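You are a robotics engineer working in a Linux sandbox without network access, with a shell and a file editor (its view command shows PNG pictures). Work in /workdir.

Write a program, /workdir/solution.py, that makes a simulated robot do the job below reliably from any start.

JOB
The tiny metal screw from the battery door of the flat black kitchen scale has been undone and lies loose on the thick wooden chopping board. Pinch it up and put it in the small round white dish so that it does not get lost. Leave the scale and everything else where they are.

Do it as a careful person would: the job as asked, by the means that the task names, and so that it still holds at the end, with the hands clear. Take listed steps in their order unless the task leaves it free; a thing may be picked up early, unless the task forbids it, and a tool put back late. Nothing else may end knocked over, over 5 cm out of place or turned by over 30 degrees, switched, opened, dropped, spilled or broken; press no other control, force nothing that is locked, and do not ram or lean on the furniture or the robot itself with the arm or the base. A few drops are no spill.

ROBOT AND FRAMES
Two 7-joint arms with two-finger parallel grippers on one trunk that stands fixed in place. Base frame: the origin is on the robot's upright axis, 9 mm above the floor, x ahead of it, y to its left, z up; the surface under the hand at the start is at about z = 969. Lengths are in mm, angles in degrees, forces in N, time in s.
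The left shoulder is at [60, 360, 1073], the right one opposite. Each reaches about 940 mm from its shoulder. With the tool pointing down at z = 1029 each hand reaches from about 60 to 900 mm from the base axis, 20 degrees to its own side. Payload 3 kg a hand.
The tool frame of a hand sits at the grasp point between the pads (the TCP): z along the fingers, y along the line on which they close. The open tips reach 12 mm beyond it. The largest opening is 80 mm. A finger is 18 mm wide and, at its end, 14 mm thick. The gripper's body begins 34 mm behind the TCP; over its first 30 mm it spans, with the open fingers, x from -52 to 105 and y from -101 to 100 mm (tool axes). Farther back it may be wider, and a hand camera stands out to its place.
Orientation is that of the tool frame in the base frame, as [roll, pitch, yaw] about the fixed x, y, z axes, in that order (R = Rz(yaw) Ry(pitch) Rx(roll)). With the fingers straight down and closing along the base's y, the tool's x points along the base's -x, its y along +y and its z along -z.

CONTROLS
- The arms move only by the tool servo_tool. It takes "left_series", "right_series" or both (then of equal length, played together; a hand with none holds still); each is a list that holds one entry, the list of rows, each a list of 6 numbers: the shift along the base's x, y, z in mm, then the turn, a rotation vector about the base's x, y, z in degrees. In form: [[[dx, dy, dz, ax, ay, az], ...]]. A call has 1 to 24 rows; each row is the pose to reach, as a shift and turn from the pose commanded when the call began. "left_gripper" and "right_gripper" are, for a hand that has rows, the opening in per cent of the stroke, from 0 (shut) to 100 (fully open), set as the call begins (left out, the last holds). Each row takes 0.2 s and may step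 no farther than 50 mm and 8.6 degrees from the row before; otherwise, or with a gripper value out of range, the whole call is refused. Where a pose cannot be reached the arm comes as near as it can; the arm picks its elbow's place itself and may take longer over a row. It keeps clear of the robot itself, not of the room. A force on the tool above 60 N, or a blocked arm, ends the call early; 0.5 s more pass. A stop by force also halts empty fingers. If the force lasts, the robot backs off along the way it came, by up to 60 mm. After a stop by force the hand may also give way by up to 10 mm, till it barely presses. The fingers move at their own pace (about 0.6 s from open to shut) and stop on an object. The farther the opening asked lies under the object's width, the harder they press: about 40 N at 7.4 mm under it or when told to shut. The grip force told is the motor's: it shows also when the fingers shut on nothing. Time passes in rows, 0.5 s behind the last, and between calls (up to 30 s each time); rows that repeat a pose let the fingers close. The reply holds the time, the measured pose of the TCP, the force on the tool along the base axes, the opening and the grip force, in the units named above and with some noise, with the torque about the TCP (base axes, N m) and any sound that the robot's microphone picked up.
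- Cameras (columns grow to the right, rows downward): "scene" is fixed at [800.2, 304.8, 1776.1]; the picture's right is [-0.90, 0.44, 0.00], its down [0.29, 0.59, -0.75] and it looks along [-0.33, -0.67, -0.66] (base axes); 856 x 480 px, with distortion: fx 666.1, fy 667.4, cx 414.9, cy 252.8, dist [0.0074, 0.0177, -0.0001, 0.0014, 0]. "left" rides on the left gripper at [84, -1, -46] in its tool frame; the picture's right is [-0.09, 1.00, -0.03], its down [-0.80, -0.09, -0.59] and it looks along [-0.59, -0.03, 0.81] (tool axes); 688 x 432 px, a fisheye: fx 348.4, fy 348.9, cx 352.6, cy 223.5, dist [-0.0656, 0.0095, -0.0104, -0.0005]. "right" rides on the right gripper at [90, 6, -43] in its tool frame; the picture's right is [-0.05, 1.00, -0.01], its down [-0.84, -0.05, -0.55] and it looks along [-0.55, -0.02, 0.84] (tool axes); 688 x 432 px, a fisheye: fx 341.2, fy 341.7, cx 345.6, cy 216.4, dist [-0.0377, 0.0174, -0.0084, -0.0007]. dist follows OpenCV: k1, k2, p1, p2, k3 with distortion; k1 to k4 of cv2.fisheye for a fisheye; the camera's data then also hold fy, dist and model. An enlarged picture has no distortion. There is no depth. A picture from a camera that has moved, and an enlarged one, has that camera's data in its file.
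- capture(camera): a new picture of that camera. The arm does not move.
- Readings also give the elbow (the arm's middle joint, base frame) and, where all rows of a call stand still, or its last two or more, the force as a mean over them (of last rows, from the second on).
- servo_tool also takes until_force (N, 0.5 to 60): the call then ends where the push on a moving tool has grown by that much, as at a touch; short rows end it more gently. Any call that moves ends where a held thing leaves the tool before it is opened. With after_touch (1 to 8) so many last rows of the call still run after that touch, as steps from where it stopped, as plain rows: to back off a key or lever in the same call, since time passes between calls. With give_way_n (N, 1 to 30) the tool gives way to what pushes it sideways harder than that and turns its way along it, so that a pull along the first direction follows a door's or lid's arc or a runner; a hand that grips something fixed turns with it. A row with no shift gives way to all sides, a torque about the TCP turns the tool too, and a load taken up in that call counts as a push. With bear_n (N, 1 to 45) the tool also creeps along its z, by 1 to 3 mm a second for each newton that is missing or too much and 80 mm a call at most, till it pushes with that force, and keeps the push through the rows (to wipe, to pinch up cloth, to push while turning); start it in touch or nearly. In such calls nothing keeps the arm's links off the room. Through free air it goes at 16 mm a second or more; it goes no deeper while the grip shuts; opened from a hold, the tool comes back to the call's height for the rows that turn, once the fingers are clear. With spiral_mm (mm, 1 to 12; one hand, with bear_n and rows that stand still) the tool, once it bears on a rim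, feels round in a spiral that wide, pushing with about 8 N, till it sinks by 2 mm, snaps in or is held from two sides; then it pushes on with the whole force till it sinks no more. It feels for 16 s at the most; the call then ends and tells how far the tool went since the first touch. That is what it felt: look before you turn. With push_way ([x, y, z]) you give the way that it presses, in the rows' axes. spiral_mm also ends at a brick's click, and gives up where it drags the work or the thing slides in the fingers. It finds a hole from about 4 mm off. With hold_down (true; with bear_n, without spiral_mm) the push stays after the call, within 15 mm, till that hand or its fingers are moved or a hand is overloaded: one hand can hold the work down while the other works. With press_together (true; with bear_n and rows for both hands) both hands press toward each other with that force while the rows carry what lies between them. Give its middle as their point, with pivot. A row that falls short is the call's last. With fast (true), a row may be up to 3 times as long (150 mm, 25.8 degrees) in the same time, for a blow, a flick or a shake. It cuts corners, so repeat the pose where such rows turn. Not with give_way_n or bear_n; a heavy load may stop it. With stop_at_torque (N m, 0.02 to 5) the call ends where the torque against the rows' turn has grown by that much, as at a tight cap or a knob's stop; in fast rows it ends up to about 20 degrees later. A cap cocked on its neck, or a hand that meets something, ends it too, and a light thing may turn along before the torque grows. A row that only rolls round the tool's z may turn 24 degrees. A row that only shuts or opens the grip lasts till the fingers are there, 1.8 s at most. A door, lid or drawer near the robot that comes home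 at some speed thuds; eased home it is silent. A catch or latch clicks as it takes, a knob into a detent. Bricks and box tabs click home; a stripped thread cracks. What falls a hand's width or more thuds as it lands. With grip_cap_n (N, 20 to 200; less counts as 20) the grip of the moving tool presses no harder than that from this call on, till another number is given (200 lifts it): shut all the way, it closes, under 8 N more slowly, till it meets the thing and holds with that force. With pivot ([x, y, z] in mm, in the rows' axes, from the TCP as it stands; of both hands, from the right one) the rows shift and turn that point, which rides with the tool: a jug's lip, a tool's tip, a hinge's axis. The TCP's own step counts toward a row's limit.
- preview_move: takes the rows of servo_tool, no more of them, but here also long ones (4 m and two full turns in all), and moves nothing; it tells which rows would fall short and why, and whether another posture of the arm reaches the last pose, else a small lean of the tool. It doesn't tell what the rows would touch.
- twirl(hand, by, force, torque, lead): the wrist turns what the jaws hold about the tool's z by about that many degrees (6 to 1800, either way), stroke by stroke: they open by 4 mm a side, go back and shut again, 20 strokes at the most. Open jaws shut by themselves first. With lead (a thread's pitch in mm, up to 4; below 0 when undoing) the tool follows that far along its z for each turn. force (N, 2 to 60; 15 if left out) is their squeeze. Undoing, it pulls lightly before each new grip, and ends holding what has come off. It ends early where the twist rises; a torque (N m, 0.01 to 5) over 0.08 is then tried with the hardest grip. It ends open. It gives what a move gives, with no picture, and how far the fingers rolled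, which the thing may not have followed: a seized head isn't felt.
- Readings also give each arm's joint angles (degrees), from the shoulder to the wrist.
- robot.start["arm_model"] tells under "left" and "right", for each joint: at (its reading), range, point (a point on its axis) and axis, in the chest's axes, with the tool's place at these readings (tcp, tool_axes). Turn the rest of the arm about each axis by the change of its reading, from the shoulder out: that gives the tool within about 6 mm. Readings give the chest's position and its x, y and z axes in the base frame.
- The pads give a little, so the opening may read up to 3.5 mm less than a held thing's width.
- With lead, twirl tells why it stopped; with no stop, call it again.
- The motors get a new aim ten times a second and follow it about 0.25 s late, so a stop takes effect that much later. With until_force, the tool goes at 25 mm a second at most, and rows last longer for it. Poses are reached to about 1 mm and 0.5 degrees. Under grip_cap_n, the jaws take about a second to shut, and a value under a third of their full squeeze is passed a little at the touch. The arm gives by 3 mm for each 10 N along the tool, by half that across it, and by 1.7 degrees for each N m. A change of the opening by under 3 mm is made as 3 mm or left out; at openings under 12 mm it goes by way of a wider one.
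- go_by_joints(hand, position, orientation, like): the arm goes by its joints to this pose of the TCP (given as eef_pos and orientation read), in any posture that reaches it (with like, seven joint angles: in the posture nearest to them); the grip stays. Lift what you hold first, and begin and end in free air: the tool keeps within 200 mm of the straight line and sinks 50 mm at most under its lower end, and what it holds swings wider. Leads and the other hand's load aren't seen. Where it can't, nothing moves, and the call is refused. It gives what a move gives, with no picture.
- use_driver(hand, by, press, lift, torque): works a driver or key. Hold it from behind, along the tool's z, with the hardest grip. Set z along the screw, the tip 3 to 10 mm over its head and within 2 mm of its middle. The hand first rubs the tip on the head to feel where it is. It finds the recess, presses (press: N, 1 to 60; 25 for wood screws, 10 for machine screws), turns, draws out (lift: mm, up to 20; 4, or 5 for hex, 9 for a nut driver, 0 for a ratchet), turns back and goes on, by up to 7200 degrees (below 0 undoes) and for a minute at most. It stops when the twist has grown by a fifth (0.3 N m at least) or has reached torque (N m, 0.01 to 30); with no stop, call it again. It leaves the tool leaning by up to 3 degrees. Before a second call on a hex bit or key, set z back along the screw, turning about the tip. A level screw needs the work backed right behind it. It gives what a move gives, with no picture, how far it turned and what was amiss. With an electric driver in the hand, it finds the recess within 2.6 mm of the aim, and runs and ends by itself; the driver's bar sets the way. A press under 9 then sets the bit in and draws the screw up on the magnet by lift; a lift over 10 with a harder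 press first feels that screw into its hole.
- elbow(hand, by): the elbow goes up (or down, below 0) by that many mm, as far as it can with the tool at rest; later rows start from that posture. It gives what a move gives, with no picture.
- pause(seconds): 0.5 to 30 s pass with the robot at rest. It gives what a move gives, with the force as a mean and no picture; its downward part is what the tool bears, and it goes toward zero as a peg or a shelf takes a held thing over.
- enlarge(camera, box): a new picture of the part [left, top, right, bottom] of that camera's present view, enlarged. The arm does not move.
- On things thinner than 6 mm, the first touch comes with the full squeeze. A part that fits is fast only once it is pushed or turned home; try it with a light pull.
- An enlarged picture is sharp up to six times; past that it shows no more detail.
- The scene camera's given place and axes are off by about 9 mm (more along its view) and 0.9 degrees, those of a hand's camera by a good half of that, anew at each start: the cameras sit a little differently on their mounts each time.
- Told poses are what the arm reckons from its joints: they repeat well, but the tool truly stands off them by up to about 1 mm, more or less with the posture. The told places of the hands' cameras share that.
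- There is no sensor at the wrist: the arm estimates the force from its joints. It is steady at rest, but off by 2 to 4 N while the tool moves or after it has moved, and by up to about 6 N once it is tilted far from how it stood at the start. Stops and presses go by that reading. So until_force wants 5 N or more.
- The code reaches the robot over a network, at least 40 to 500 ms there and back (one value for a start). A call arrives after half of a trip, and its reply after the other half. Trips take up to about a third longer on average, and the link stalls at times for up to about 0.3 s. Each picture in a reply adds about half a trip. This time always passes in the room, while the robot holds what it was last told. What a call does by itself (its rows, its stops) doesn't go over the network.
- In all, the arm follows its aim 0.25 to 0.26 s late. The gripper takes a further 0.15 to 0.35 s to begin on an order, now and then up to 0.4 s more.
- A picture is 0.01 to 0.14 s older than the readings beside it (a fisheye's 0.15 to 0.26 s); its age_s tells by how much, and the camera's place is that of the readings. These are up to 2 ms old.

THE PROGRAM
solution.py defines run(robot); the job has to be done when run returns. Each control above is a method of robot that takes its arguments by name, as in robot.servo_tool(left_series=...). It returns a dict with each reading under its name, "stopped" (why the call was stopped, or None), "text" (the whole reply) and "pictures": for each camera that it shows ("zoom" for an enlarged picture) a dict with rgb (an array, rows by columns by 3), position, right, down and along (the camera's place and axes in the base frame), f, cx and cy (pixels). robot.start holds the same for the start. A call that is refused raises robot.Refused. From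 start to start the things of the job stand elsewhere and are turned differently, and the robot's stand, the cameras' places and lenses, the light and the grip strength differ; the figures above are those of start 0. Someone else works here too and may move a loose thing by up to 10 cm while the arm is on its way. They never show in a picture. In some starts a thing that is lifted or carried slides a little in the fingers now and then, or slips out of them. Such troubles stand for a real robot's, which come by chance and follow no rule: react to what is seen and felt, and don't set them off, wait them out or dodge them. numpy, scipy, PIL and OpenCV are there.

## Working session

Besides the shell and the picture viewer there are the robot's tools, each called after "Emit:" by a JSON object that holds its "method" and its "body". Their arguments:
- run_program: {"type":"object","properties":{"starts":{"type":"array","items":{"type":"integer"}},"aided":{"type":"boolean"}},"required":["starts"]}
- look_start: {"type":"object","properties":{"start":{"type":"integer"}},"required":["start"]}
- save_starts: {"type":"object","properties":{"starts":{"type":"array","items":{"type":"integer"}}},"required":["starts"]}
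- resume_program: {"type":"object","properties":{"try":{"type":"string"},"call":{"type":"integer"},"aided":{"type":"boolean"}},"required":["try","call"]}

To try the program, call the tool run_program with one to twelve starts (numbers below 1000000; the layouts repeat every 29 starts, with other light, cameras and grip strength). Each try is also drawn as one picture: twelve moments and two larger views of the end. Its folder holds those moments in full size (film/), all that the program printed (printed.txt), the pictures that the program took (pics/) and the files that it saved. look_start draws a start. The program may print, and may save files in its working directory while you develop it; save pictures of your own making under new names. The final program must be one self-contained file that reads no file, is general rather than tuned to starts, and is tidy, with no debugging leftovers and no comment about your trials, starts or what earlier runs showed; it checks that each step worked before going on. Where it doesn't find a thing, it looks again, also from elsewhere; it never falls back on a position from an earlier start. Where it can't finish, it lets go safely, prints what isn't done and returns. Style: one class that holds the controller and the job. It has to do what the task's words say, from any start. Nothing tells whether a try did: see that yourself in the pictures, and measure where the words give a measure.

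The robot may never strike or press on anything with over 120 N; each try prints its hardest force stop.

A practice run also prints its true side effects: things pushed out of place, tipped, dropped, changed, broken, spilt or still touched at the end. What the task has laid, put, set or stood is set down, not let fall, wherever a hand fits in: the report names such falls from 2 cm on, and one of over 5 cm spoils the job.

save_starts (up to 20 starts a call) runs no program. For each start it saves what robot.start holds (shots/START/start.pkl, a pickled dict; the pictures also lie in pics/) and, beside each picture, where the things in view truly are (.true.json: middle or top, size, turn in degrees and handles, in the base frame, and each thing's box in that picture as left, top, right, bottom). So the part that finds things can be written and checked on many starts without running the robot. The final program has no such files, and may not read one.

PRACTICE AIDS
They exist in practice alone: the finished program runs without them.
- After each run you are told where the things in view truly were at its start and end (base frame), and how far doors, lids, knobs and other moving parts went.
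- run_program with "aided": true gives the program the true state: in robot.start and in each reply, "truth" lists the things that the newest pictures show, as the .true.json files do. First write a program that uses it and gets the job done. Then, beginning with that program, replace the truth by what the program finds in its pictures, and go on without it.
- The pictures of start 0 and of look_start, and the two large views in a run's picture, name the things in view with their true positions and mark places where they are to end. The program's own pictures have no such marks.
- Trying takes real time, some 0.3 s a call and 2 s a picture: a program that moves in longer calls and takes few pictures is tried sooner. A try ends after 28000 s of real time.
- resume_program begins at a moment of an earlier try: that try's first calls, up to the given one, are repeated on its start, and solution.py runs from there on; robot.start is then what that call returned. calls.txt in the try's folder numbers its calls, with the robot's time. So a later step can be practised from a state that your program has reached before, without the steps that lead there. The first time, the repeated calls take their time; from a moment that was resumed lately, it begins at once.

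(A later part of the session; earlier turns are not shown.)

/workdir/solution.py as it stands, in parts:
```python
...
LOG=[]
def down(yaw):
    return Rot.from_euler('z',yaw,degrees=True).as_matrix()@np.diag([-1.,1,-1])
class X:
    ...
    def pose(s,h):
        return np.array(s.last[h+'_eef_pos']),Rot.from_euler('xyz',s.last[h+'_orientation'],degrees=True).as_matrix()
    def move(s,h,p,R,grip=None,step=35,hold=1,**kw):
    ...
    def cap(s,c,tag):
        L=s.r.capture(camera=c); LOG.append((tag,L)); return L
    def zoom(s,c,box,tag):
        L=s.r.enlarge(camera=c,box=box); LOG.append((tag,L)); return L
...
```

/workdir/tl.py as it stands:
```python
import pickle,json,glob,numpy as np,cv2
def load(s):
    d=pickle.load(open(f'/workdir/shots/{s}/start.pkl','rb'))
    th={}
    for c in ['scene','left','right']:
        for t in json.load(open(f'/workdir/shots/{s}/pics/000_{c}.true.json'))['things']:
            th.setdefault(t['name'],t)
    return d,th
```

Emit:
{"method": "run_program", "body": {"starts": [0], "aided": true}}

```text
start 0: the program ran to its end; ended at 40 s after 31 calls; force stops 0; side effects: none; picture: runs/003_start0/film.png
truly, at the start (base frame, mm): screw middle [678.0, -227.0, 1031.0], turned -50.0 degrees; ramekin middle [807.0, -276.0, 1052.0], turned -38.0 degrees; kitchen scale middle [606.0, -379.0, 1037.0], turned 46.0 degrees; kitchen scale tare button middle [703.0, -401.0, 1048.0], slid to -0.0 (shut 0.0, open 2.0); pepper mill button middle [774.0, -690.0, 1148.0], slid to -0.0 (shut 0.0, open 2.0); chopping board middle [675.0, -301.0, 998.0], turned -134.0 degrees
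truly, at the end (base frame, mm): screw middle [679.0, -228.0, 1031.0], turned -50.0 degrees; ramekin middle [728.0, -262.0, 1052.0], turned -37.0 degrees; chopping board middle [675.0, -301.0, 998.0], turned -134.0 degrees; kitchen scale tare button middle [703.0, -401.0, 1048.0], slid to -0.0 (shut 0.0, open 2.0); microwave start button middle [967.0, -127.0, 1124.0], slid to -0.0 (shut 0.0, open 2.0); kitchen scale middle [606.0, -379.0, 1037.0], turned 46.0 degrees; microwave time dial middle [956.0, -107.0, 1046.0], turned to 0.0 degrees (shut 0.0, open 240.0); toaster cancel button middle [929.0, -450.0, 1009.0], slid to -0.0 (shut 0.0, open 2.0); microwave stop button middle [962.0, -84.0, 1124.0], slid to -0.0 (shut 0.0, open 2.0); toaster lever middle [1020.0, -402.0, 1105.0], slid to -0.0 (shut 0.0, open 82.0); kitchen roll middle [867.0, -537.0, 1098.0], turned -87.0 degrees; toaster middle [1043.0, -379.0, 1071.0], turned -44.0 degrees; kitchen roll stand middle [867.0, -537.0, 1129.0], turned -87.0 degrees; toaster browning dial middle [972.0, -498.0, 1009.0], turned to 100.0 degrees (shut 0.0, open 250.0); salt mill button middle [880.0, -668.0, 1148.0], slid to -0.0 (shut 0.0, open 2.0); electric salt mill middle [880.0, -668.0, 1057.0], turned -164.0 degrees
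truly, parts that move: kitchen scale tare button slides from 0 (shut) to 2 (open) mm: -0 at the start, -0 to -0 on the way, -0 at the end; pepper mill button slides from 0 (shut) to 2 (open) mm: -0 at the start, -0 to -0 on the way, -0 at the end; microwave start button slides from 0 (shut) to 2 (open) mm: -0 at the start, -0 to -0 on the way, -0 at the end; microwave time dial turns from 0 (shut) to 240 (open) degrees: 0 at the start, 0 to 0 on the way, 0 at the end; microwave stop button slides from 0 (shut) to 2 (open) mm: -0 at the start, -0 to -0 on the way, -0 at the end; toaster lever slides from 0 (shut) to 82 (open) mm: -0 at the start, -0 to -0 on the way, -0 at the end; toaster browning dial turns from 0 (shut) to 250 (open) degrees: 100 at the start, 100 to 100 on the way, 100 at the end; toaster cancel button slides from 0 (shut) to 2 (open) mm: -0 at the start, -0 to -0 on the way, -0 at the end
, 47.6, 1371.7]
left_orientation: [-180.0, 0.0, 180.0]
left_wrist_force: [-0.4, -1.7, 0.1]
left_mean force: [-0.48, -1.79, 0.28]
left_ft_torque: [0.09, -0.02, -0.07]
left_opening: 79.9
left_grip_force: 0.0
left_joint angles: [30.6, -9.3, 9.6, 83.9, 1.6, 105.3, 40.6]
left_elbow: [78.1, 333.0, 1397.9]
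right_eef_pos: [677.9, -227.3, 1044.3]
right_orientation: [-179.9, -0.1, -139.9]
right_wrist_force: [-2.9, -2.3, 1.8]
right_mean force: [-2.6, -2.49, 1.38]
right_ft_torque: [0.3, -0.08, 0.04]
right_opening: 0.0
right_grip_force: 29.8
right_joint angles: [3.6, 16.0, 9.5, 101.6, -3.1, 62.8, -26.0]
right_elbow: [223.9, -336.0, 1354.0]
right joints allow a turn about the tool's z of: [150.0, -190.0]
chest position: [-0.3, 0.2, 1073.1]
chest axes: [[1.0, 0.0, 0.0001], [0.0, 1.0, 0.0], [-0.0001, 0.0, 1.0]]
hardest press of base, trunk or arm so far: 57 N
stops so far: 1
move [ 678.  -226.9 1108. ] -> [677.9, -226.8, 1107.1] [-179.9, -0.2, -139.9] [-2.0, -0.9, 2.3] 0.0 29.9 None 24.8 []
move [ 799. -276. 1108.] -> [799.7, -276.3, 1107.5] [179.8, 0.0, 179.8] [-1.7, -2.3, -0.2] 0.0 29.2 None 27.6 []
move [ 799. -276. 1058.] -> [798.6, -276.3, 1058.6] [179.8, 0.1, 179.9] [-1.7, -1.8, -0.7] 0.0 29.5 None 29.3 []
move [ 799. -276. 1040.] -> [799.1, -275.8, 1040.0] [-179.7, -0.2, 179.9] [-1.0, -2.0, 1.1] 0.0 29.6 None 33.9 []
clock: 33.9
left_eef_pos: [408.5, 47.5, 1371.7]
left_orientation: [-180.0, 0.0, 180.0]
left_wrist_force: [-0.2, -0.6, 0.0]
left_ft_torque: [0.09, -0.11, -0.06]
left_opening: 79.9
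left_grip_force: 0.0
left_joint angles: [30.6, -9.3, 9.6, 83.9, 1.6, 105.3, 40.6]
left_elbow: [78.1, 333.0, 1397.9]
right_eef_pos: [799.1, -275.8, 1040.0]
right_orientation: [-179.7, -0.2, 179.9]
right_wrist_force: [-1.0, -2.0, 1.1]
right_ft_torque: [0.3, -0.03, -0.01]
right_opening: 0.0
right_grip_force: 29.6
right_joint angles: [5.0, 39.4, 2.4, 65.3, -1.8, 75.5, 7.4]
right_elbow: [322.8, -332.9, 1264.9]
right joints allow a turn about the tool's z of: [120.0, -230.0]
chest position: [-0.2, 0.2, 1073.1]
chest axes: [[1.0, 0.0, 0.0], [0.0, 1.0, 0.0], [0.0, 0.0, 1.0]]
hardest press of base, trunk or arm so far: 57 N
stops so far: 1
move [ 799.1 -275.8 1043. ] -> [799.1, -275.9, 1042.3] [-179.7, -0.2, 179.9] [-0.9, -1.9, 0.3] 0.0 29.6 None 35.0 []
move [ 799.1 -275.9 1042.3] -> [799.1, -275.9, 1042.3] [-179.7, -0.2, -179.6] [-1.9, -2.1, 0.3] 15.8 0.0 None 37.2 []
move [ 799.1 -275.9 1132.3] -> [798.9, -275.5, 1133.2] [-179.7, -0.1, 179.9] [0.3, -0.8, -0.5] 15.8 0.1 None 39.1 []
```

View /workdir/runs/003_start0/film.png

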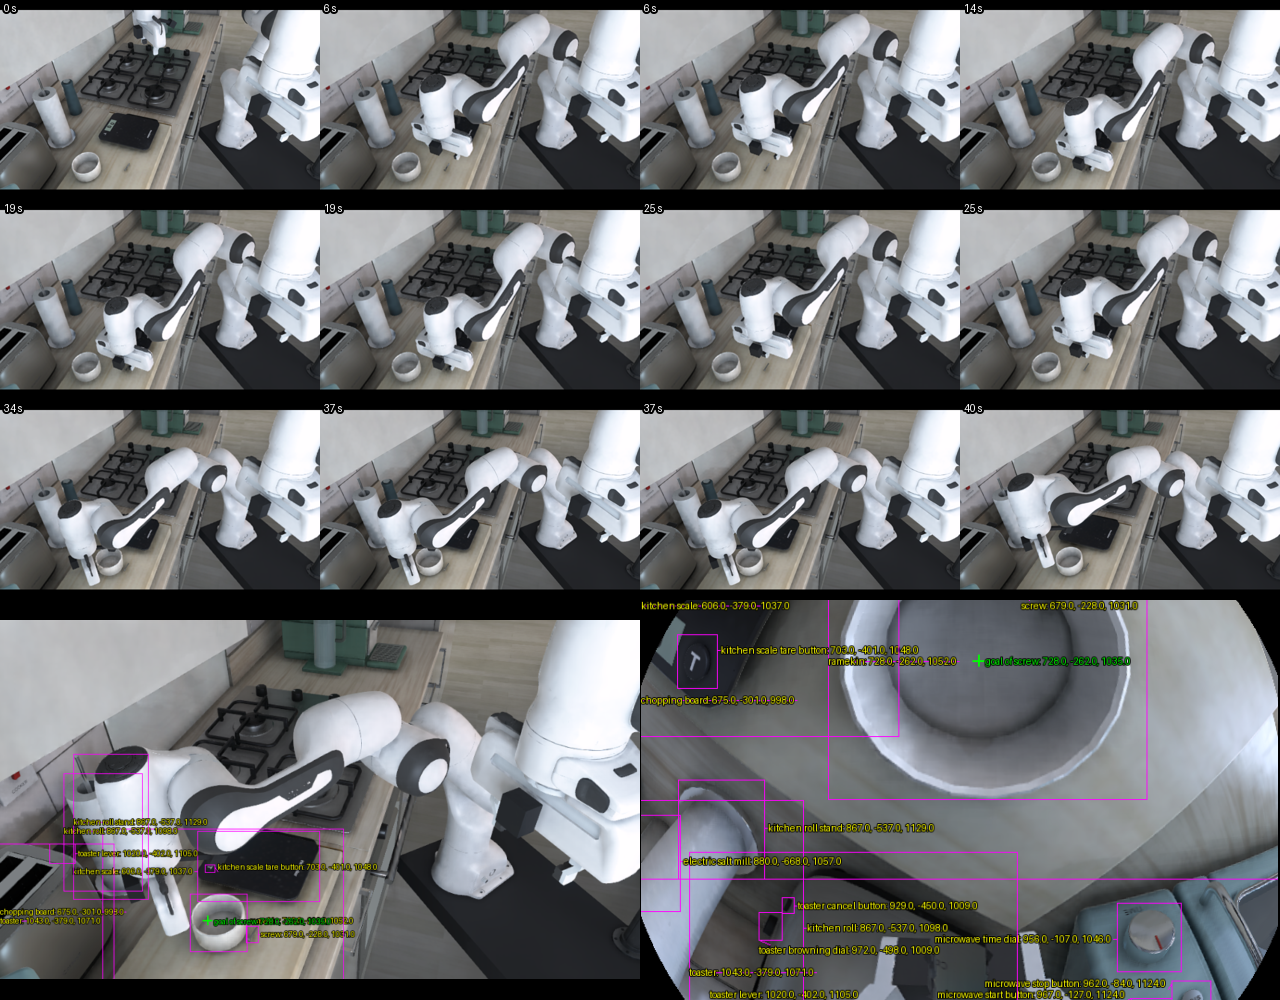

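```bash
cd /workdir/runs/003_start0 && ls . pics film | head -60 | tr '\n' ' '; echo; cut -c1-150 calls.txt; grep -v -E '^(left_|chest|right_(elbow|ft|joint a|orien|opening|grip))' printed.txt | cut -c1-600 | head -70
```

```text
.: calls.txt film film.png log.pkl pics printed.txt solution.py  film: 00_0s.png 01_6s.png 02_6s.png 03_14s.png 04_19s.png 05_19s.png 06_25s.png 07_25s.png 08_34s.png 09_37s.png 10_37s.png 11_40s.png  pics: 000_left.json 000_left.png 000_right.json 000_right.png 000_scene.json 000_scene.png 002_right.json 002_right.png 005_right.json 005_right.png 006_zoom.json 006_zoom.png 008_right.json 008_right.png 009_zoom.json 009_zoom.png 020_zoom.json 020_zoom.png 022_zoom.json 022_zoom.png 025_right.json 025_right.png 026_zoom.json 026_zoom.png 028_right.json 028_right.png 034_scene.json 034_scene.png 036_right.json 036_right.png 
1 2.6 s servo_tool
2 2.8 s capture
3 5.7 s servo_tool
4 5.9 s capture
5 6.3 s enlarge
6 8.2 s servo_tool
7 8.4 s capture
8 8.7 s enlarge
9 9.1 s preview_move
10 10.2 s servo_tool
11 13.6 s servo_tool
12 14.9 s servo_tool
13 16.3 s servo_tool
14 17.6 s servo_tool
15 19.0 s servo_tool
16 20.3 s servo_tool
17 20.6 s enlarge
18 23.1 s servo_tool
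19 23.3 s enlarge
20 24.8 s servo_tool
21 25.0 s capture
22 25.3 s enlarge
23 27.6 s servo_tool
24 27.9 s capture
25 29.3 s servo_tool
26 33.9 s servo_tool
27 35.0 s servo_tool
28 37.2 s servo_tool
29 37.4 s capture
30 39.1 s servo_tool
31 39.4 s capture
<class 'list'>
move [ 648. -227. 1208.] -> [526.6, -380.6, 1291.5] [179.6, 1.0, 178.3] [-0.9, -1.8, 0.5] 79.9 0.0 stopped in row 6 (right hand): the arm was blocked (hand on something outside); the commanded pose is now the measured one 2.6 []
clock: 2.6
right_eef_pos: [526.6, -380.6, 1291.5]
right_wrist_force: [-0.9, -1.8, 0.5]
right joints allow a turn about the tool's z of: [120.0, -210.0]
the right wrist leant on something, up to 58 N
hardest press of base, trunk or arm so far: 57 N
stops so far: 1
stopped in row 6 (right hand): the arm was blocked (hand on something outside); the commanded pose is now the measured one
dict_keys(['stopped', 'text', 'clock', 'left_eef_pos', 'left_orientation', 'left_wrist_force', 'left_ft_torque', 'left_opening', 'left_grip_force', 'left_joint angles', 'left_elbow', 'right_eef_pos', 'right_orientation', 'right_wrist_force', 'right_ft_torque', 'right_opening', 'right_grip_force', 'right_joint angles', 'right_elbow', "right joints allow a turn about the tool's z of", 'the right wrist leant on something, up to 58 N', 'chest position', 'chest axes', 'hardest press of base, trunk or arm so far', 'stops so far', 'stopped in row 6 (right hand)', 'truth', 'pictures'])
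taken
dict_keys(['stopped', 'text', 'taken', 'truth', 'pictures'])
move [ 678. -227. 1118.] -> [677.8, -226.4, 1118.3] [-179.9, 0.0, -140.2] [0.4, -1.4, 0.4] 79.9 0.0 None 5.7 []
3.13 times; it has an f, cx and cy of its own
{'position': array([ 604.9, -279.6, 1161.4]), 'right': array([-0.6011,  0.7992,  0.0109]), 'down': array([0.672 , 0.4979, 0.5483]), 'along': array([ 0.4327,  0.3369, -0.8362]), 'f': 1068.6, 'cx': 349.8, 'cy': 222.8, 'age_s': 0.186, 'rgb': (688, 688, 3)}
move [ 678. -227. 1068.] -> [677.7, -227.4, 1067.9] [-179.9, -0.1, -139.9] [-1.7, -0.9, 1.2] 24.1 0.2 None 8.2 []
{'stopped': None, 'text': 'right hand would fall short: row 2 (row 2: the arm is stretched; short by 151.0 mm and 0.0 degrees; no clear posture reaches the last pose from here)', 'right hand would fall short': 'row 2 (row 2: the arm is stretched; short by 151.0 mm and 0.0 degrees; no clear posture reaches the last pose from here)', 'truth': [{'name': 'screw', 'centre': [678.0, -227.0, 1031.0], 'size': [7.0, 34.0, 9.0], 'yaw': -50.0, 'tilt': 2, 'foot_top_z': [1027.0, 1036.0]}, {'name': 'ramekin', 'centre': [807.0, -276.0, 1052.0], 'size': [95.0, 92.0, 48.0], 'yaw': -38.0, 'tilt': 0, 'foot_top_z
move [ 678. -227. 1048.] -> [678.5, -226.4, 1047.6] [179.8, 0.2, -139.9] [-1.7, -1.5, -1.0] 24.1 0.1 None 10.2 []
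move [ 678. -227. 1033.] -> [678.0, -226.7, 1040.0] [-179.9, -0.2, -139.8] [-0.2, -2.4, 0.5] 24.1 0.0 stopped in row 13 (right hand): the force on the tool changed by as much as was asked; the commanded pose now lies on the row's line, as far along as the tool got 13.6 []
clock: 13.6
right_eef_pos: [678.0, -226.7, 1040.0]
right_wrist_force: [-0.2, -2.4, 0.5]
right joints allow a turn about the tool's z of: [150.0, -190.0]
hardest press of base, trunk or arm so far: 57 N
stops so far: 1
stopped in row 13 (right hand): the force on the tool changed by as much as was asked; the commanded pose now lies on the row's line, as far along as the tool got
move [ 678.  -226.7 1040.7] -> [678.0, -226.8, 1040.0] [-179.9, -0.2, -139.9] [-0.4, -2.5, 0.3] 24.1 0.0 None 14.9 []
move [ 678.  -226.8 1040.7] -> [677.8, -227.1, 1040.9] [-179.9, -0.2, -139.9] [-1.3, -3.3, -0.2] 24.1 0.1 None 16.3 []
move [ 677.8 -227.1 1041.6] -> [678.1, -226.9, 1042.1] [-179.9, -0.2, -139.9] [-1.4, -2.8, -0.3] 24.1 0.1 None 17.6 []
move [ 678.1 -226.9 1042.8] -> [678.0, -226.9, 1043.1] [-179.9, -0.2, -139.9] [-1.7, -3.3, -0.7] 24.1 0.0 None 19.0 []
move [ 678.  -226.9 1043.8] -> [678.0, -226.9, 1043.0] [-179.9, -0.2, -139.9] [-1.7, -3.1, -0.7] 24.1 0.1 None 20.3 []
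move [ 678.  -226.9 1043. ] -> [677.9, -227.3, 1044.3] [-179.9, -0.1, -139.9] [-2.9, -2.3, 1.8] 0.0 29.8 None 23.1 []
clock: 23.1
right_eef_pos: [677.9, -227.3, 1044.3]
right_wrist_force: [-2.9, -2.3, 1.8]
right_mean force: [-2.6, -2.49, 1.38]
right joints allow a turn about the tool's z of: [150.0, -190.0]
hardest press of base, trunk or arm so far: 57 N
stops so far: 1
move [ 678.  -226.9 1108. ] -> [677.9, -226.8, 1107.1] [-179.9, -0.2, -139.9] [-2.0, -0.9, 2.3] 0.0 29.9 None 24.8 []
move [ 799. -276. 1108.] -> [799.7, -276.3, 1107.5] [179.8, 0.0, 179.8] [-1.7, -2.3, -0.2] 0.0 29.2 None 27.6 []
move [ 799. -276. 1058.] -> [798.6, -276.3, 1058.6] [179.8, 0.1, 179.9] [-1.7, -1.8, -0.7] 0.0 29.5 None 29.3 []
move [ 799. -276. 1040.] -> [799.1, -275.8, 1040.0] [-179.7, -0.2, 179.9] [-1.0, -2.0, 1.1] 0.0 29.6 None 33.9 []
clock: 33.9
right_eef_pos: [799.1, -275.8, 1040.0]
right_wrist_force: [-1.0, -2.0, 1.1]
right joints allow a turn about the tool's z of: [120.0, -230.0]
hardest press of base, trunk or arm so far: 57 N
stops so far: 1
move [ 799.1 -275.8 1043. ] -> [799.1, -275.9, 1042.3] [-179.7, -0.2, 179.9] [-0.9, -1.9, 0.3] 0.0 29.6 None 35.0 []
move [ 799.1 -275.9 1042.3] -> [799.1, -275.9, 1042.3] [-179.7, -0.2, -179.6] [-1.9, -2.1, 0.3] 15.8 0.0 None 37.2 []
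move [ 799.1 -275.9 1132.3] -> [798.9, -275.5, 1133.2] [-179.7, -0.1, 179.9] [0.3, -0.8, -0.5] 15.8 0.1 None 39.1 []
```

```bash
cd /workdir && cat > mont.py <<'E'
import sys,cv2,numpy as np
def mont(files,out,cols=3,w=600,h=None):
    ims=[]
    for f in files:
        im=cv2.imread(f) if isinstance(f,str) else f
        H=h or int(w*432/688)
        k=min(w/im.shape[1],H/im.shape[0]); r=cv2.resize(im,None,fx=k,fy=k,interpolation=cv2.INTER_AREA)
        if r.ndim==2: r=np.dstack([r]*3)
        c=np.zeros((H,w,3),np.uint8); c[:min(H,r.shape[0]),:min(w,r.shape[1])]=r[:H,:w]
        if isinstance(f,str): cv2.putText(c,f.split('/')[-1][:-4],(4,16),0,.5,(0,255,255),1)
        ims.append(c)
    while len(ims)%cols: ims.append(ims[0]*0)
    cv2.imwrite(out,np.vstack([np.hstack(ims[i:i+cols]) for i in range(0,len(ims),cols)]))
if __name__=='__main__':
    mont(sys.argv[5:],sys.argv[1],int(sys.argv[2]),int(sys.argv[3]),int(sys.argv[4]))
E
P=runs/003_start0/pics; python3 mont.py v/a.png 3 600 450 $P/005_right.png $P/008_right.png $P/025_right.png $P/006_zoom.png $P/020_zoom.png $P/022_zoom.png
```

```text
(no output)
```

View /workdir/v/a.png

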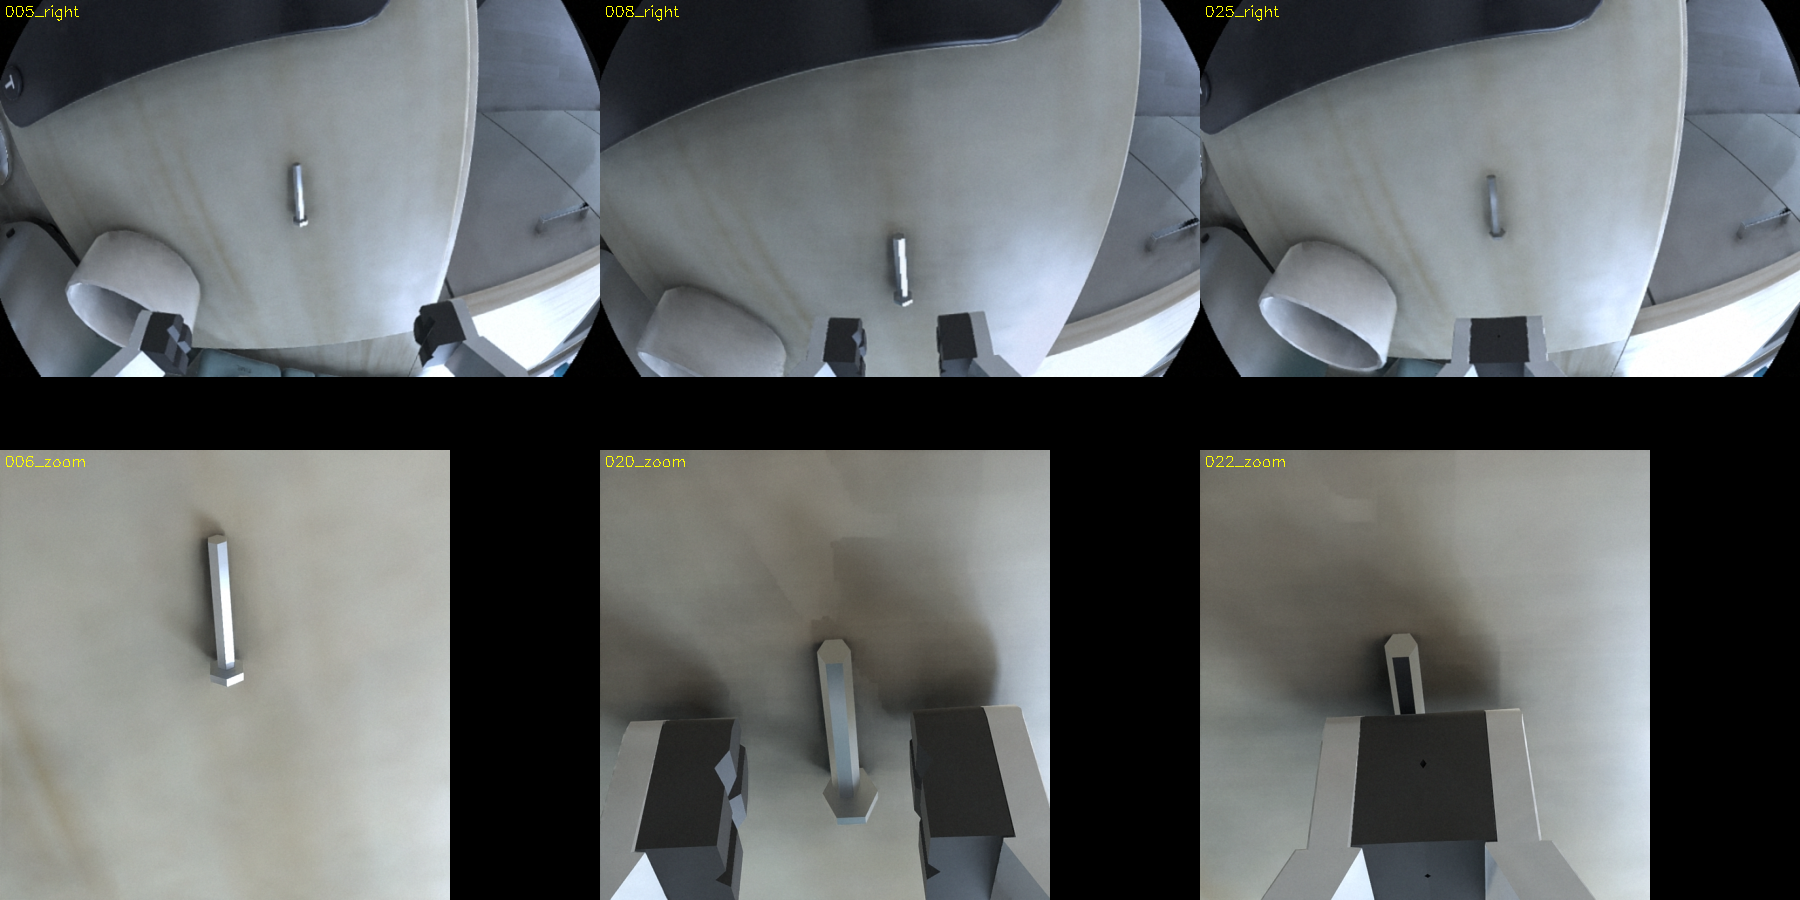

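```bash
cd /workdir && sed -n '1,/^def run/p' solution.py | sed '$d' > xlib.py && cat xlib.py > solution.py && cat >> solution.py <<'E'
def run(robot):
    x=X(robot)
    th={t['name']:t for t in robot.start['truth']}
    S=np.array(th['screw']['centre']); D=np.array(th['ramekin']['centre']); zb=th['ramekin']['foot_top_z'][0]
    h='left' if S[1]<0 else 'right'
    p,R=x.pose(h)
    a=np.degrees(np.arctan2(*(D-p)[1::-1]))
    Rl=Rot.from_euler('z',a,degrees=True).as_matrix()@Rot.from_euler('y',-58,degrees=True).as_matrix()@down(0)
    x.move(h,p+[0,0,-30],Rl,hold=2); x.cap(h,'up1')
    x.move(h,p+[0,80 if h=='left' else -80,-130],Rl,hold=2); x.cap(h,'up2')
    if abs(S[0]-678)<2 and abs(p[0]-408)<2:
        from scipy.spatial.transform import Rotation
        cam=robot.start['pictures']['scene']; c=cam['position']
        q=np.array([500,-20,1280.]); 
        z=np.array([0,0,-1.])
        for _ in range(3):
            v=q-34*z-c; v/=np.linalg.norm(v)
            z=np.array([0,0,-1.]); z-=v*(z@v); z/=np.linalg.norm(z)
        for k,(xa,g) in enumerate([(v,20),(np.cross(v,z),20)]):
            R=np.c_[xa,np.cross(z,xa),z]
            x.move(h,q,R,grip=g,hold=3)
            d=q-40*z-c; u=cam['cx']+cam['f']*(d@cam['right'])/(d@cam['along']); w=cam['cy']+cam['f']*(d@cam['down'])/(d@cam['along'])
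            x.zoom('scene',[int(u-150),int(w-90),min(855,int(u+150)),int(w+80)],'hand')
    pickle.dump(LOG,open('log.pkl','wb'))
E
```

```text
(no output)
```

Emit:
{"method": "run_program", "body": {"starts": [0,17,4], "aided": true}}

```text
start 0: the program ran to its end; ended at 14 s after 8 calls; force stops 0; side effects: none; picture: runs/004_start0/film.png
truly, at the start (base frame, mm): screw middle [678.0, -227.0, 1031.0], turned -50.0 degrees; ramekin middle [807.0, -276.0, 1052.0], turned -38.0 degrees; kitchen scale middle [606.0, -379.0, 1037.0], turned 46.0 degrees; kitchen scale tare button middle [703.0, -401.0, 1048.0], slid to -0.0 (shut 0.0, open 2.0); pepper mill button middle [774.0, -690.0, 1148.0], slid to -0.0 (shut 0.0, open 2.0); chopping board middle [675.0, -301.0, 998.0], turned -134.0 degrees
truly, at the end (base frame, mm): screw middle [678.0, -227.0, 1031.0], turned -50.0 degrees; ramekin middle [807.0, -276.0, 1052.0], turned -38.0 degrees; kitchen scale middle [606.0, -379.0, 1037.0], turned 46.0 degrees; mug middle [769.0, -539.0, 1538.0], turned 179.0 degrees; kitchen scale tare button middle [703.0, -401.0, 1048.0], slid to -0.0 (shut 0.0, open 2.0); pepper mill button middle [774.0, -690.0, 1148.0], slid to -0.0 (shut 0.0, open 2.0); chopping board middle [675.0, -301.0, 998.0], turned -134.0 degrees
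truly, parts that move: kitchen scale tare button slides from 0 (shut) to 2 (open) mm: -0 at the start, -0 to -0 on the way, -0 at the end; pepper mill button slides from 0 (shut) to 2 (open) mm: -0 at the start, -0 to -0 on the way, -0 at the end
move [ 407.9   47.1 1342.1] -> [407.4, 47.6, 1342.1] [179.8, 58.2, 140.8] [-2.3, -1.3, 2.9] 79.9 0.0 None 3.1 []
move [ 407.9  127.1 1242.1] -> [408.3, 126.4, 1241.8] [180.0, 57.8, 141.0] [0.0, -2.5, 3.4] 79.9 0.1 None 5.4 []
move [ 500.  -20. 1280.] -> [500.1, -20.0, 1280.4] [-179.9, 45.5, -132.7] [-2.4, -0.8, -1.0] 19.4 0.0 None 9.6 []
move [ 500.  -20. 1280.] -> [499.9, -18.6, 1281.1] [-135.2, 6.3, -49.6] [-3.3, -0.4, -0.7] 19.4 0.1 None 13.4 []

start 17: the program ran to its end; ended at 6 s after 4 calls; force stops 0; side effects: none; picture: runs/004_start17/film.png
truly, at the start (base frame, mm): screw middle [656.0, -256.0, 985.0], turned 113.0 degrees; ramekin middle [802.0, -247.0, 1005.0], turned -145.0 degrees; kitchen scale middle [600.0, -386.0, 991.0], turned 43.0 degrees; kitchen scale tare button middle [692.0, -410.0, 1001.0], slid to -0.0 (shut 0.0, open 2.0)
truly, at the end (base frame, mm): screw middle [656.0, -256.0, 985.0], turned 113.0 degrees; ramekin middle [802.0, -247.0, 1005.0], turned -145.0 degrees; kitchen scale middle [600.0, -386.0, 991.0], turned 43.0 degrees; mug middle [809.0, -490.0, 1468.0], turned -178.0 degrees; kitchen scale tare button middle [692.0, -410.0, 1001.0], slid to -0.0 (shut 0.0, open 2.0)
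truly, parts that move: kitchen scale tare button slides from 0 (shut) to 2 (open) mm: -0 at the start, -0 to -0 on the way, -0 at the end
move [ 484.9   18.5 1282.9] -> [484.1, 19.0, 1283.1] [179.6, 58.0, 139.8] [-1.0, -0.1, 1.5] 80.0 0.0 None 3.1 []
move [ 484.9   98.5 1182.9] -> [485.1, 97.5, 1182.9] [-179.5, 58.2, 140.6] [-1.9, -1.1, 2.1] 80.0 0.1 None 5.6 []

start 4: the program ran to its end; ended at 5 s after 4 calls; force stops 0; side effects: none; picture: runs/004_start4/film.png
truly, at the start (base frame, mm): screw middle [576.0, 331.0, 1028.0], turned 128.0 degrees; ramekin middle [683.0, 337.0, 1049.0], turned -73.0 degrees; kitchen scale middle [645.0, 143.0, 1034.0], turned 86.0 degrees
truly, at the end (base frame, mm): screw middle [576.0, 331.0, 1028.0], turned 128.0 degrees; ramekin middle [683.0, 337.0, 1049.0], turned -73.0 degrees; kitchen scale middle [645.0, 143.0, 1034.0], turned 86.0 degrees; oven mode dial middle [490.0, -158.0, 854.0], turned to -0.0 degrees (shut 0.0, open 270.0); kitchen scale tare button middle [733.0, 188.0, 1045.0], slid to -0.0 (shut 0.0, open 2.0)
truly, parts that move: oven mode dial turns from 0 (shut) to 270 (open) degrees: -0 at the start, -0 to -0 on the way, -0 at the end; kitchen scale tare button slides from 0 (shut) to 2 (open) mm: -0 at the start, -0 to -0 on the way, -0 at the end
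move [ 409.4   22.9 1318.6] -> [408.9, 23.1, 1318.7] [179.9, 58.2, -131.1] [0.7, -0.2, 1.8] 79.9 0.0 None 3.2 []
move [ 409.4  -57.1 1218.6] -> [409.6, -56.8, 1218.5] [179.9, 57.6, -131.1] [0.4, -0.4, -0.5] 79.9 0.1 None 5.2 []
```

```bash
cd /workdir && python3 -c "
import pickle,cv2,numpy as np
from mont import mont
ims=[];hs=[]
for s in (0,17,4):
    for t,L in pickle.load(open(f'runs/004_start{s}/log.pkl','rb')):
        if t.startswith('up'): ims.append(np.ascontiguousarray(list(L['pictures'].values())[0]['rgb'][::-1,::-1,::-1]))
        if t=='hand': hs.append(np.ascontiguousarray(L['pictures']['zoom']['rgb'][...,::-1]))
mont([ims[i] for i in (0,2,4,1,3,5)],'v/a.png',3,600)
mont(hs,'v/b.png',2,856,560)
"
```

```text
(no output)
```

View /workdir/v/a.png

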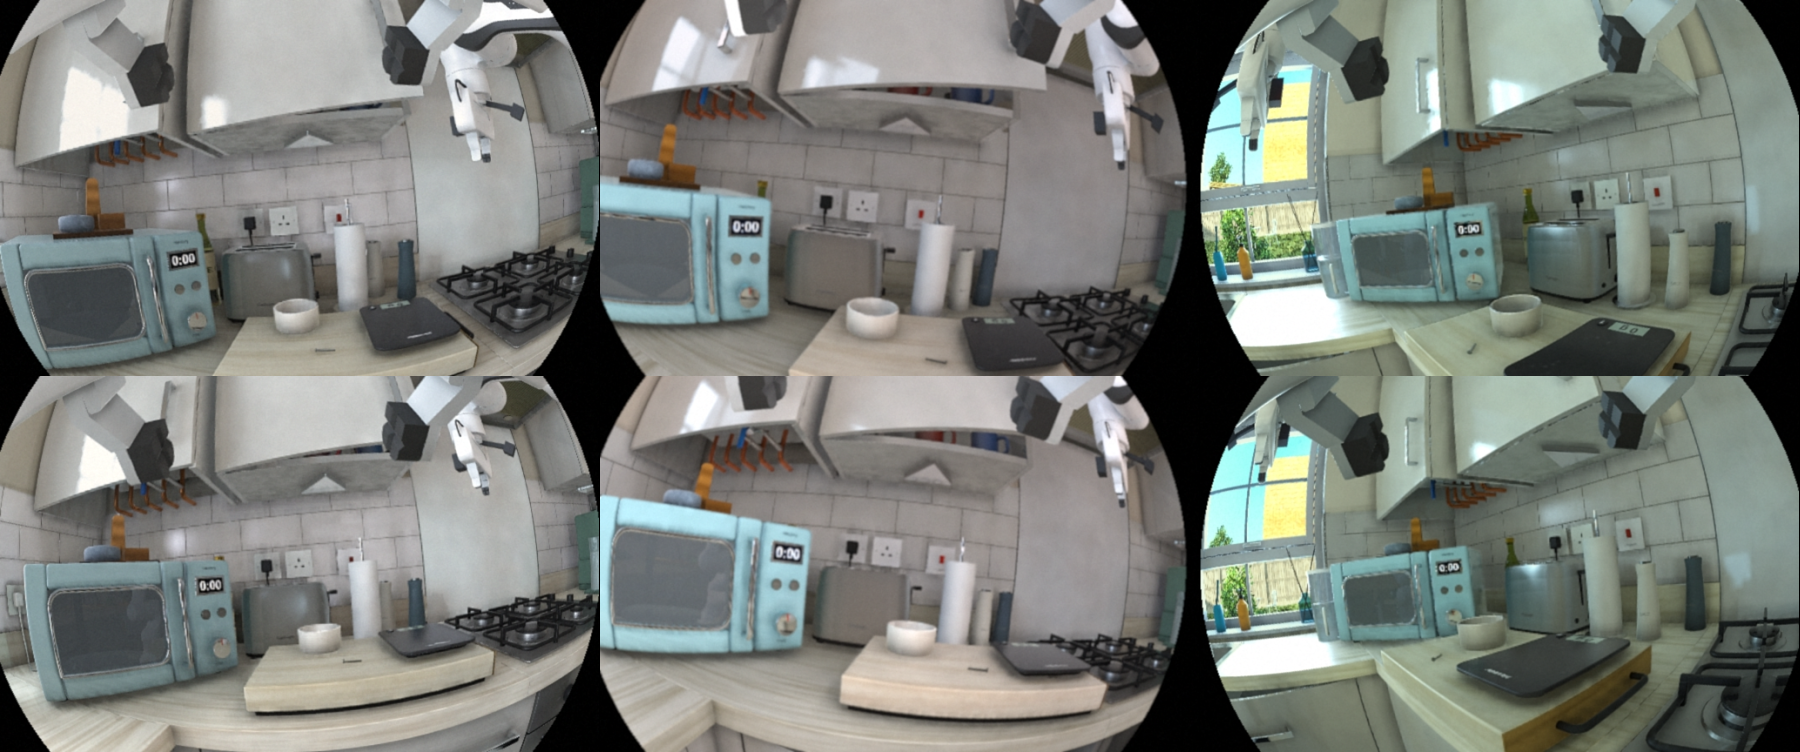

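View /workdir/v/b.png

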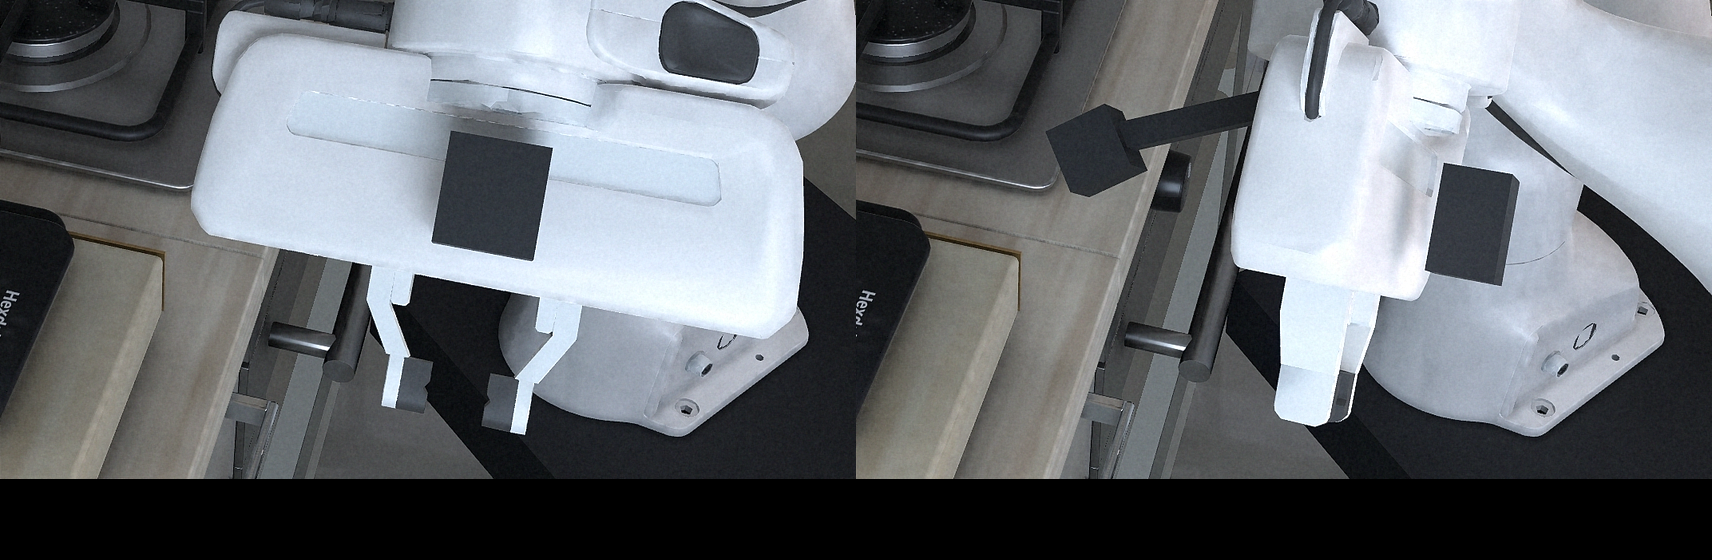

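```bash
cd /workdir && cat > cam.py <<'E'
import numpy as np, cv2
class View:
    def __init__(s,p):
        s.rgb=p['rgb']; s.c=np.array(p['position'],float)
        A=np.array([p['right'],p['down'],p['along']],float); u,_,vt=np.linalg.svd(A); s.A=u@vt
        s.f=np.array([p['f'],p.get('fy',p['f'])]); s.pp=np.array([p['cx'],p['cy']]); s.model=p.get('model'); s.k=p.get('dist')
    def project(s,P):
        q=(np.asarray(P,float)-s.c)@s.A.T
        x,y,z=q[...,0],q[...,1],q[...,2]
        r=np.hypot(x,y)+1e-9
        if s.model=='fisheye':
            t=np.arctan2(r,z); t2=t*t; k=s.k
            g=t*(1+t2*(k[0]+t2*(k[1]+t2*(k[2]+t2*k[3]))))/r
            u,v=x*g,y*g; ok=t<1.15
        else:
            ok=z>0.6*r; z=np.where(ok,z,1e9); u,v=x/z,y/z
            if s.k is not None:
                k=s.k; r2=u*u+v*v; g=1+r2*(k[0]+r2*(k[1]+r2*k[4]))
                u,v=u*g+2*k[2]*u*v+k[3]*(r2+2*u*u),v*g+k[2]*(r2+2*v*v)+2*k[3]*u*v
        uv=np.stack([u,v],-1)*s.f+s.pp
        uv[~ok]=-1e3
        return uv
    def ortho(s,x0,x1,y0,y1,z,res):
        X,Y=np.meshgrid(np.arange(x0,x1,res),np.arange(y0,y1,res))
        uv=s.project(np.dstack([X,Y,np.full_like(X,z,dtype=float)])).astype(np.float32)
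        return cv2.remap(s.rgb,uv[...,0],uv[...,1],cv2.INTER_LINEAR)
E
python3 -c "
import pickle,cv2,numpy as np
from mont import mont
from cam import View
from tl import load
V=[View(list(L['pictures'].values())[0]) for t,L in pickle.load(open('runs/004_start0/log.pkl','rb')) if t.startswith('up')]
V.append(View(load(0)[0]['pictures']['scene']))
ims=[]
for z in (1455,1470,1485):
    o=[cv2.cvtColor(v.ortho(450,1050,-650,50,z,1.25),cv2.COLOR_RGB2GRAY) for v in V]
    im=np.dstack([np.clip(np.hypot(cv2.Sobel(a,5,1,0),cv2.Sobel(a,5,0,1))*4,0,255) for a in o]).astype(np.uint8)
    cv2.line(im,(int((462-450)/1.25),int((-468+650)/1.25)),(int((648-450)/1.25),int((-227+650)/1.25)),(255,255,255),1)
    cv2.circle(im,(int((560-450)/1.25),int((-340+650)/1.25)),int(45/1.25),(255,255,255),1)
    ims.append(im)
mont(ims,'v/a.png',3,480,560)
mont(['shots/5/pics/000_left.png','shots/34/pics/000_left.png'],'v/b.png',2,400)
"
```

```text
(no output)
```

View /workdir/v/a.png

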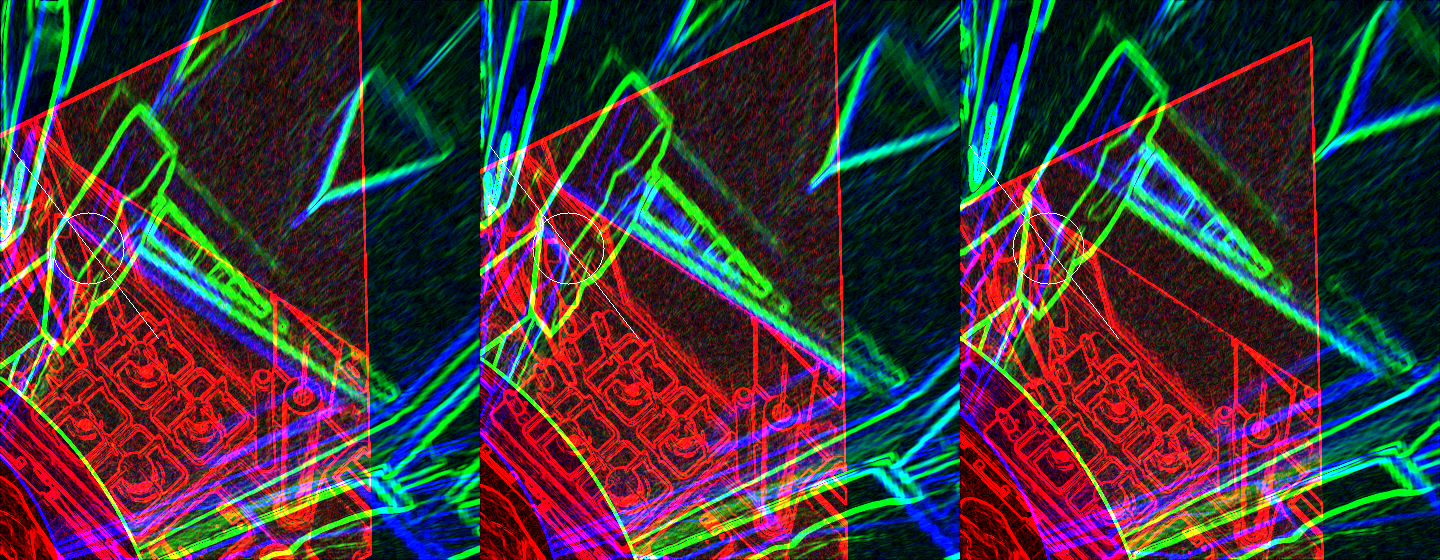

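View /workdir/v/b.png

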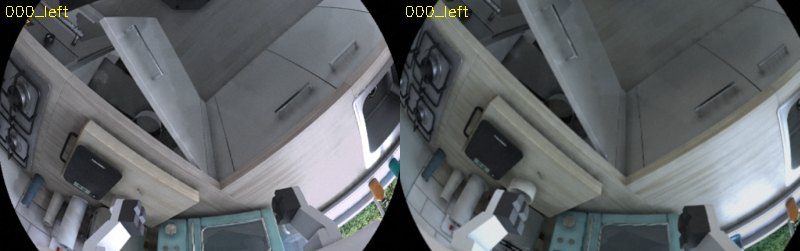

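```bash
cd /workdir && python3 -c "
import pickle,cv2,numpy as np
from mont import mont
from cam import View
from tl import load
ims=[]
for s in range(29):
    d,th=load(s); v=View(d['pictures']['scene']); zb=th['ramekin']['foot_top_z'][0]
    z=(zb+9)*1.426-9; S=th['screw']['centre'];D=th['ramekin']['centre']
    x0,y0=S[0]-350,S[1]-350; res=3
    im=np.ascontiguousarray(v.ortho(x0,x0+750,y0,y0+700,z,res)[...,::-1])
    P=lambda p:(int((p[0]-x0)/res),int((p[1]-y0)/res))
    h='left' if S[1]>0 else 'right'
    sh=(60,360 if h=='left' else -360)
    cv2.circle(im,P(S),3,(0,0,255),-1); cv2.circle(im,P(D),15,(255,0,0),1); cv2.line(im,P(sh),P(D),(0,255,0),1); cv2.circle(im,P(d[h+'_eef_pos']),15,(0,255,255),1)
    cv2.putText(im,str(s),(3,15),0,.5,(0,255,255),1)
    ims.append(im)
mont(ims,'v/a.png',8,250,234)
"
```

```text
(no output)
```

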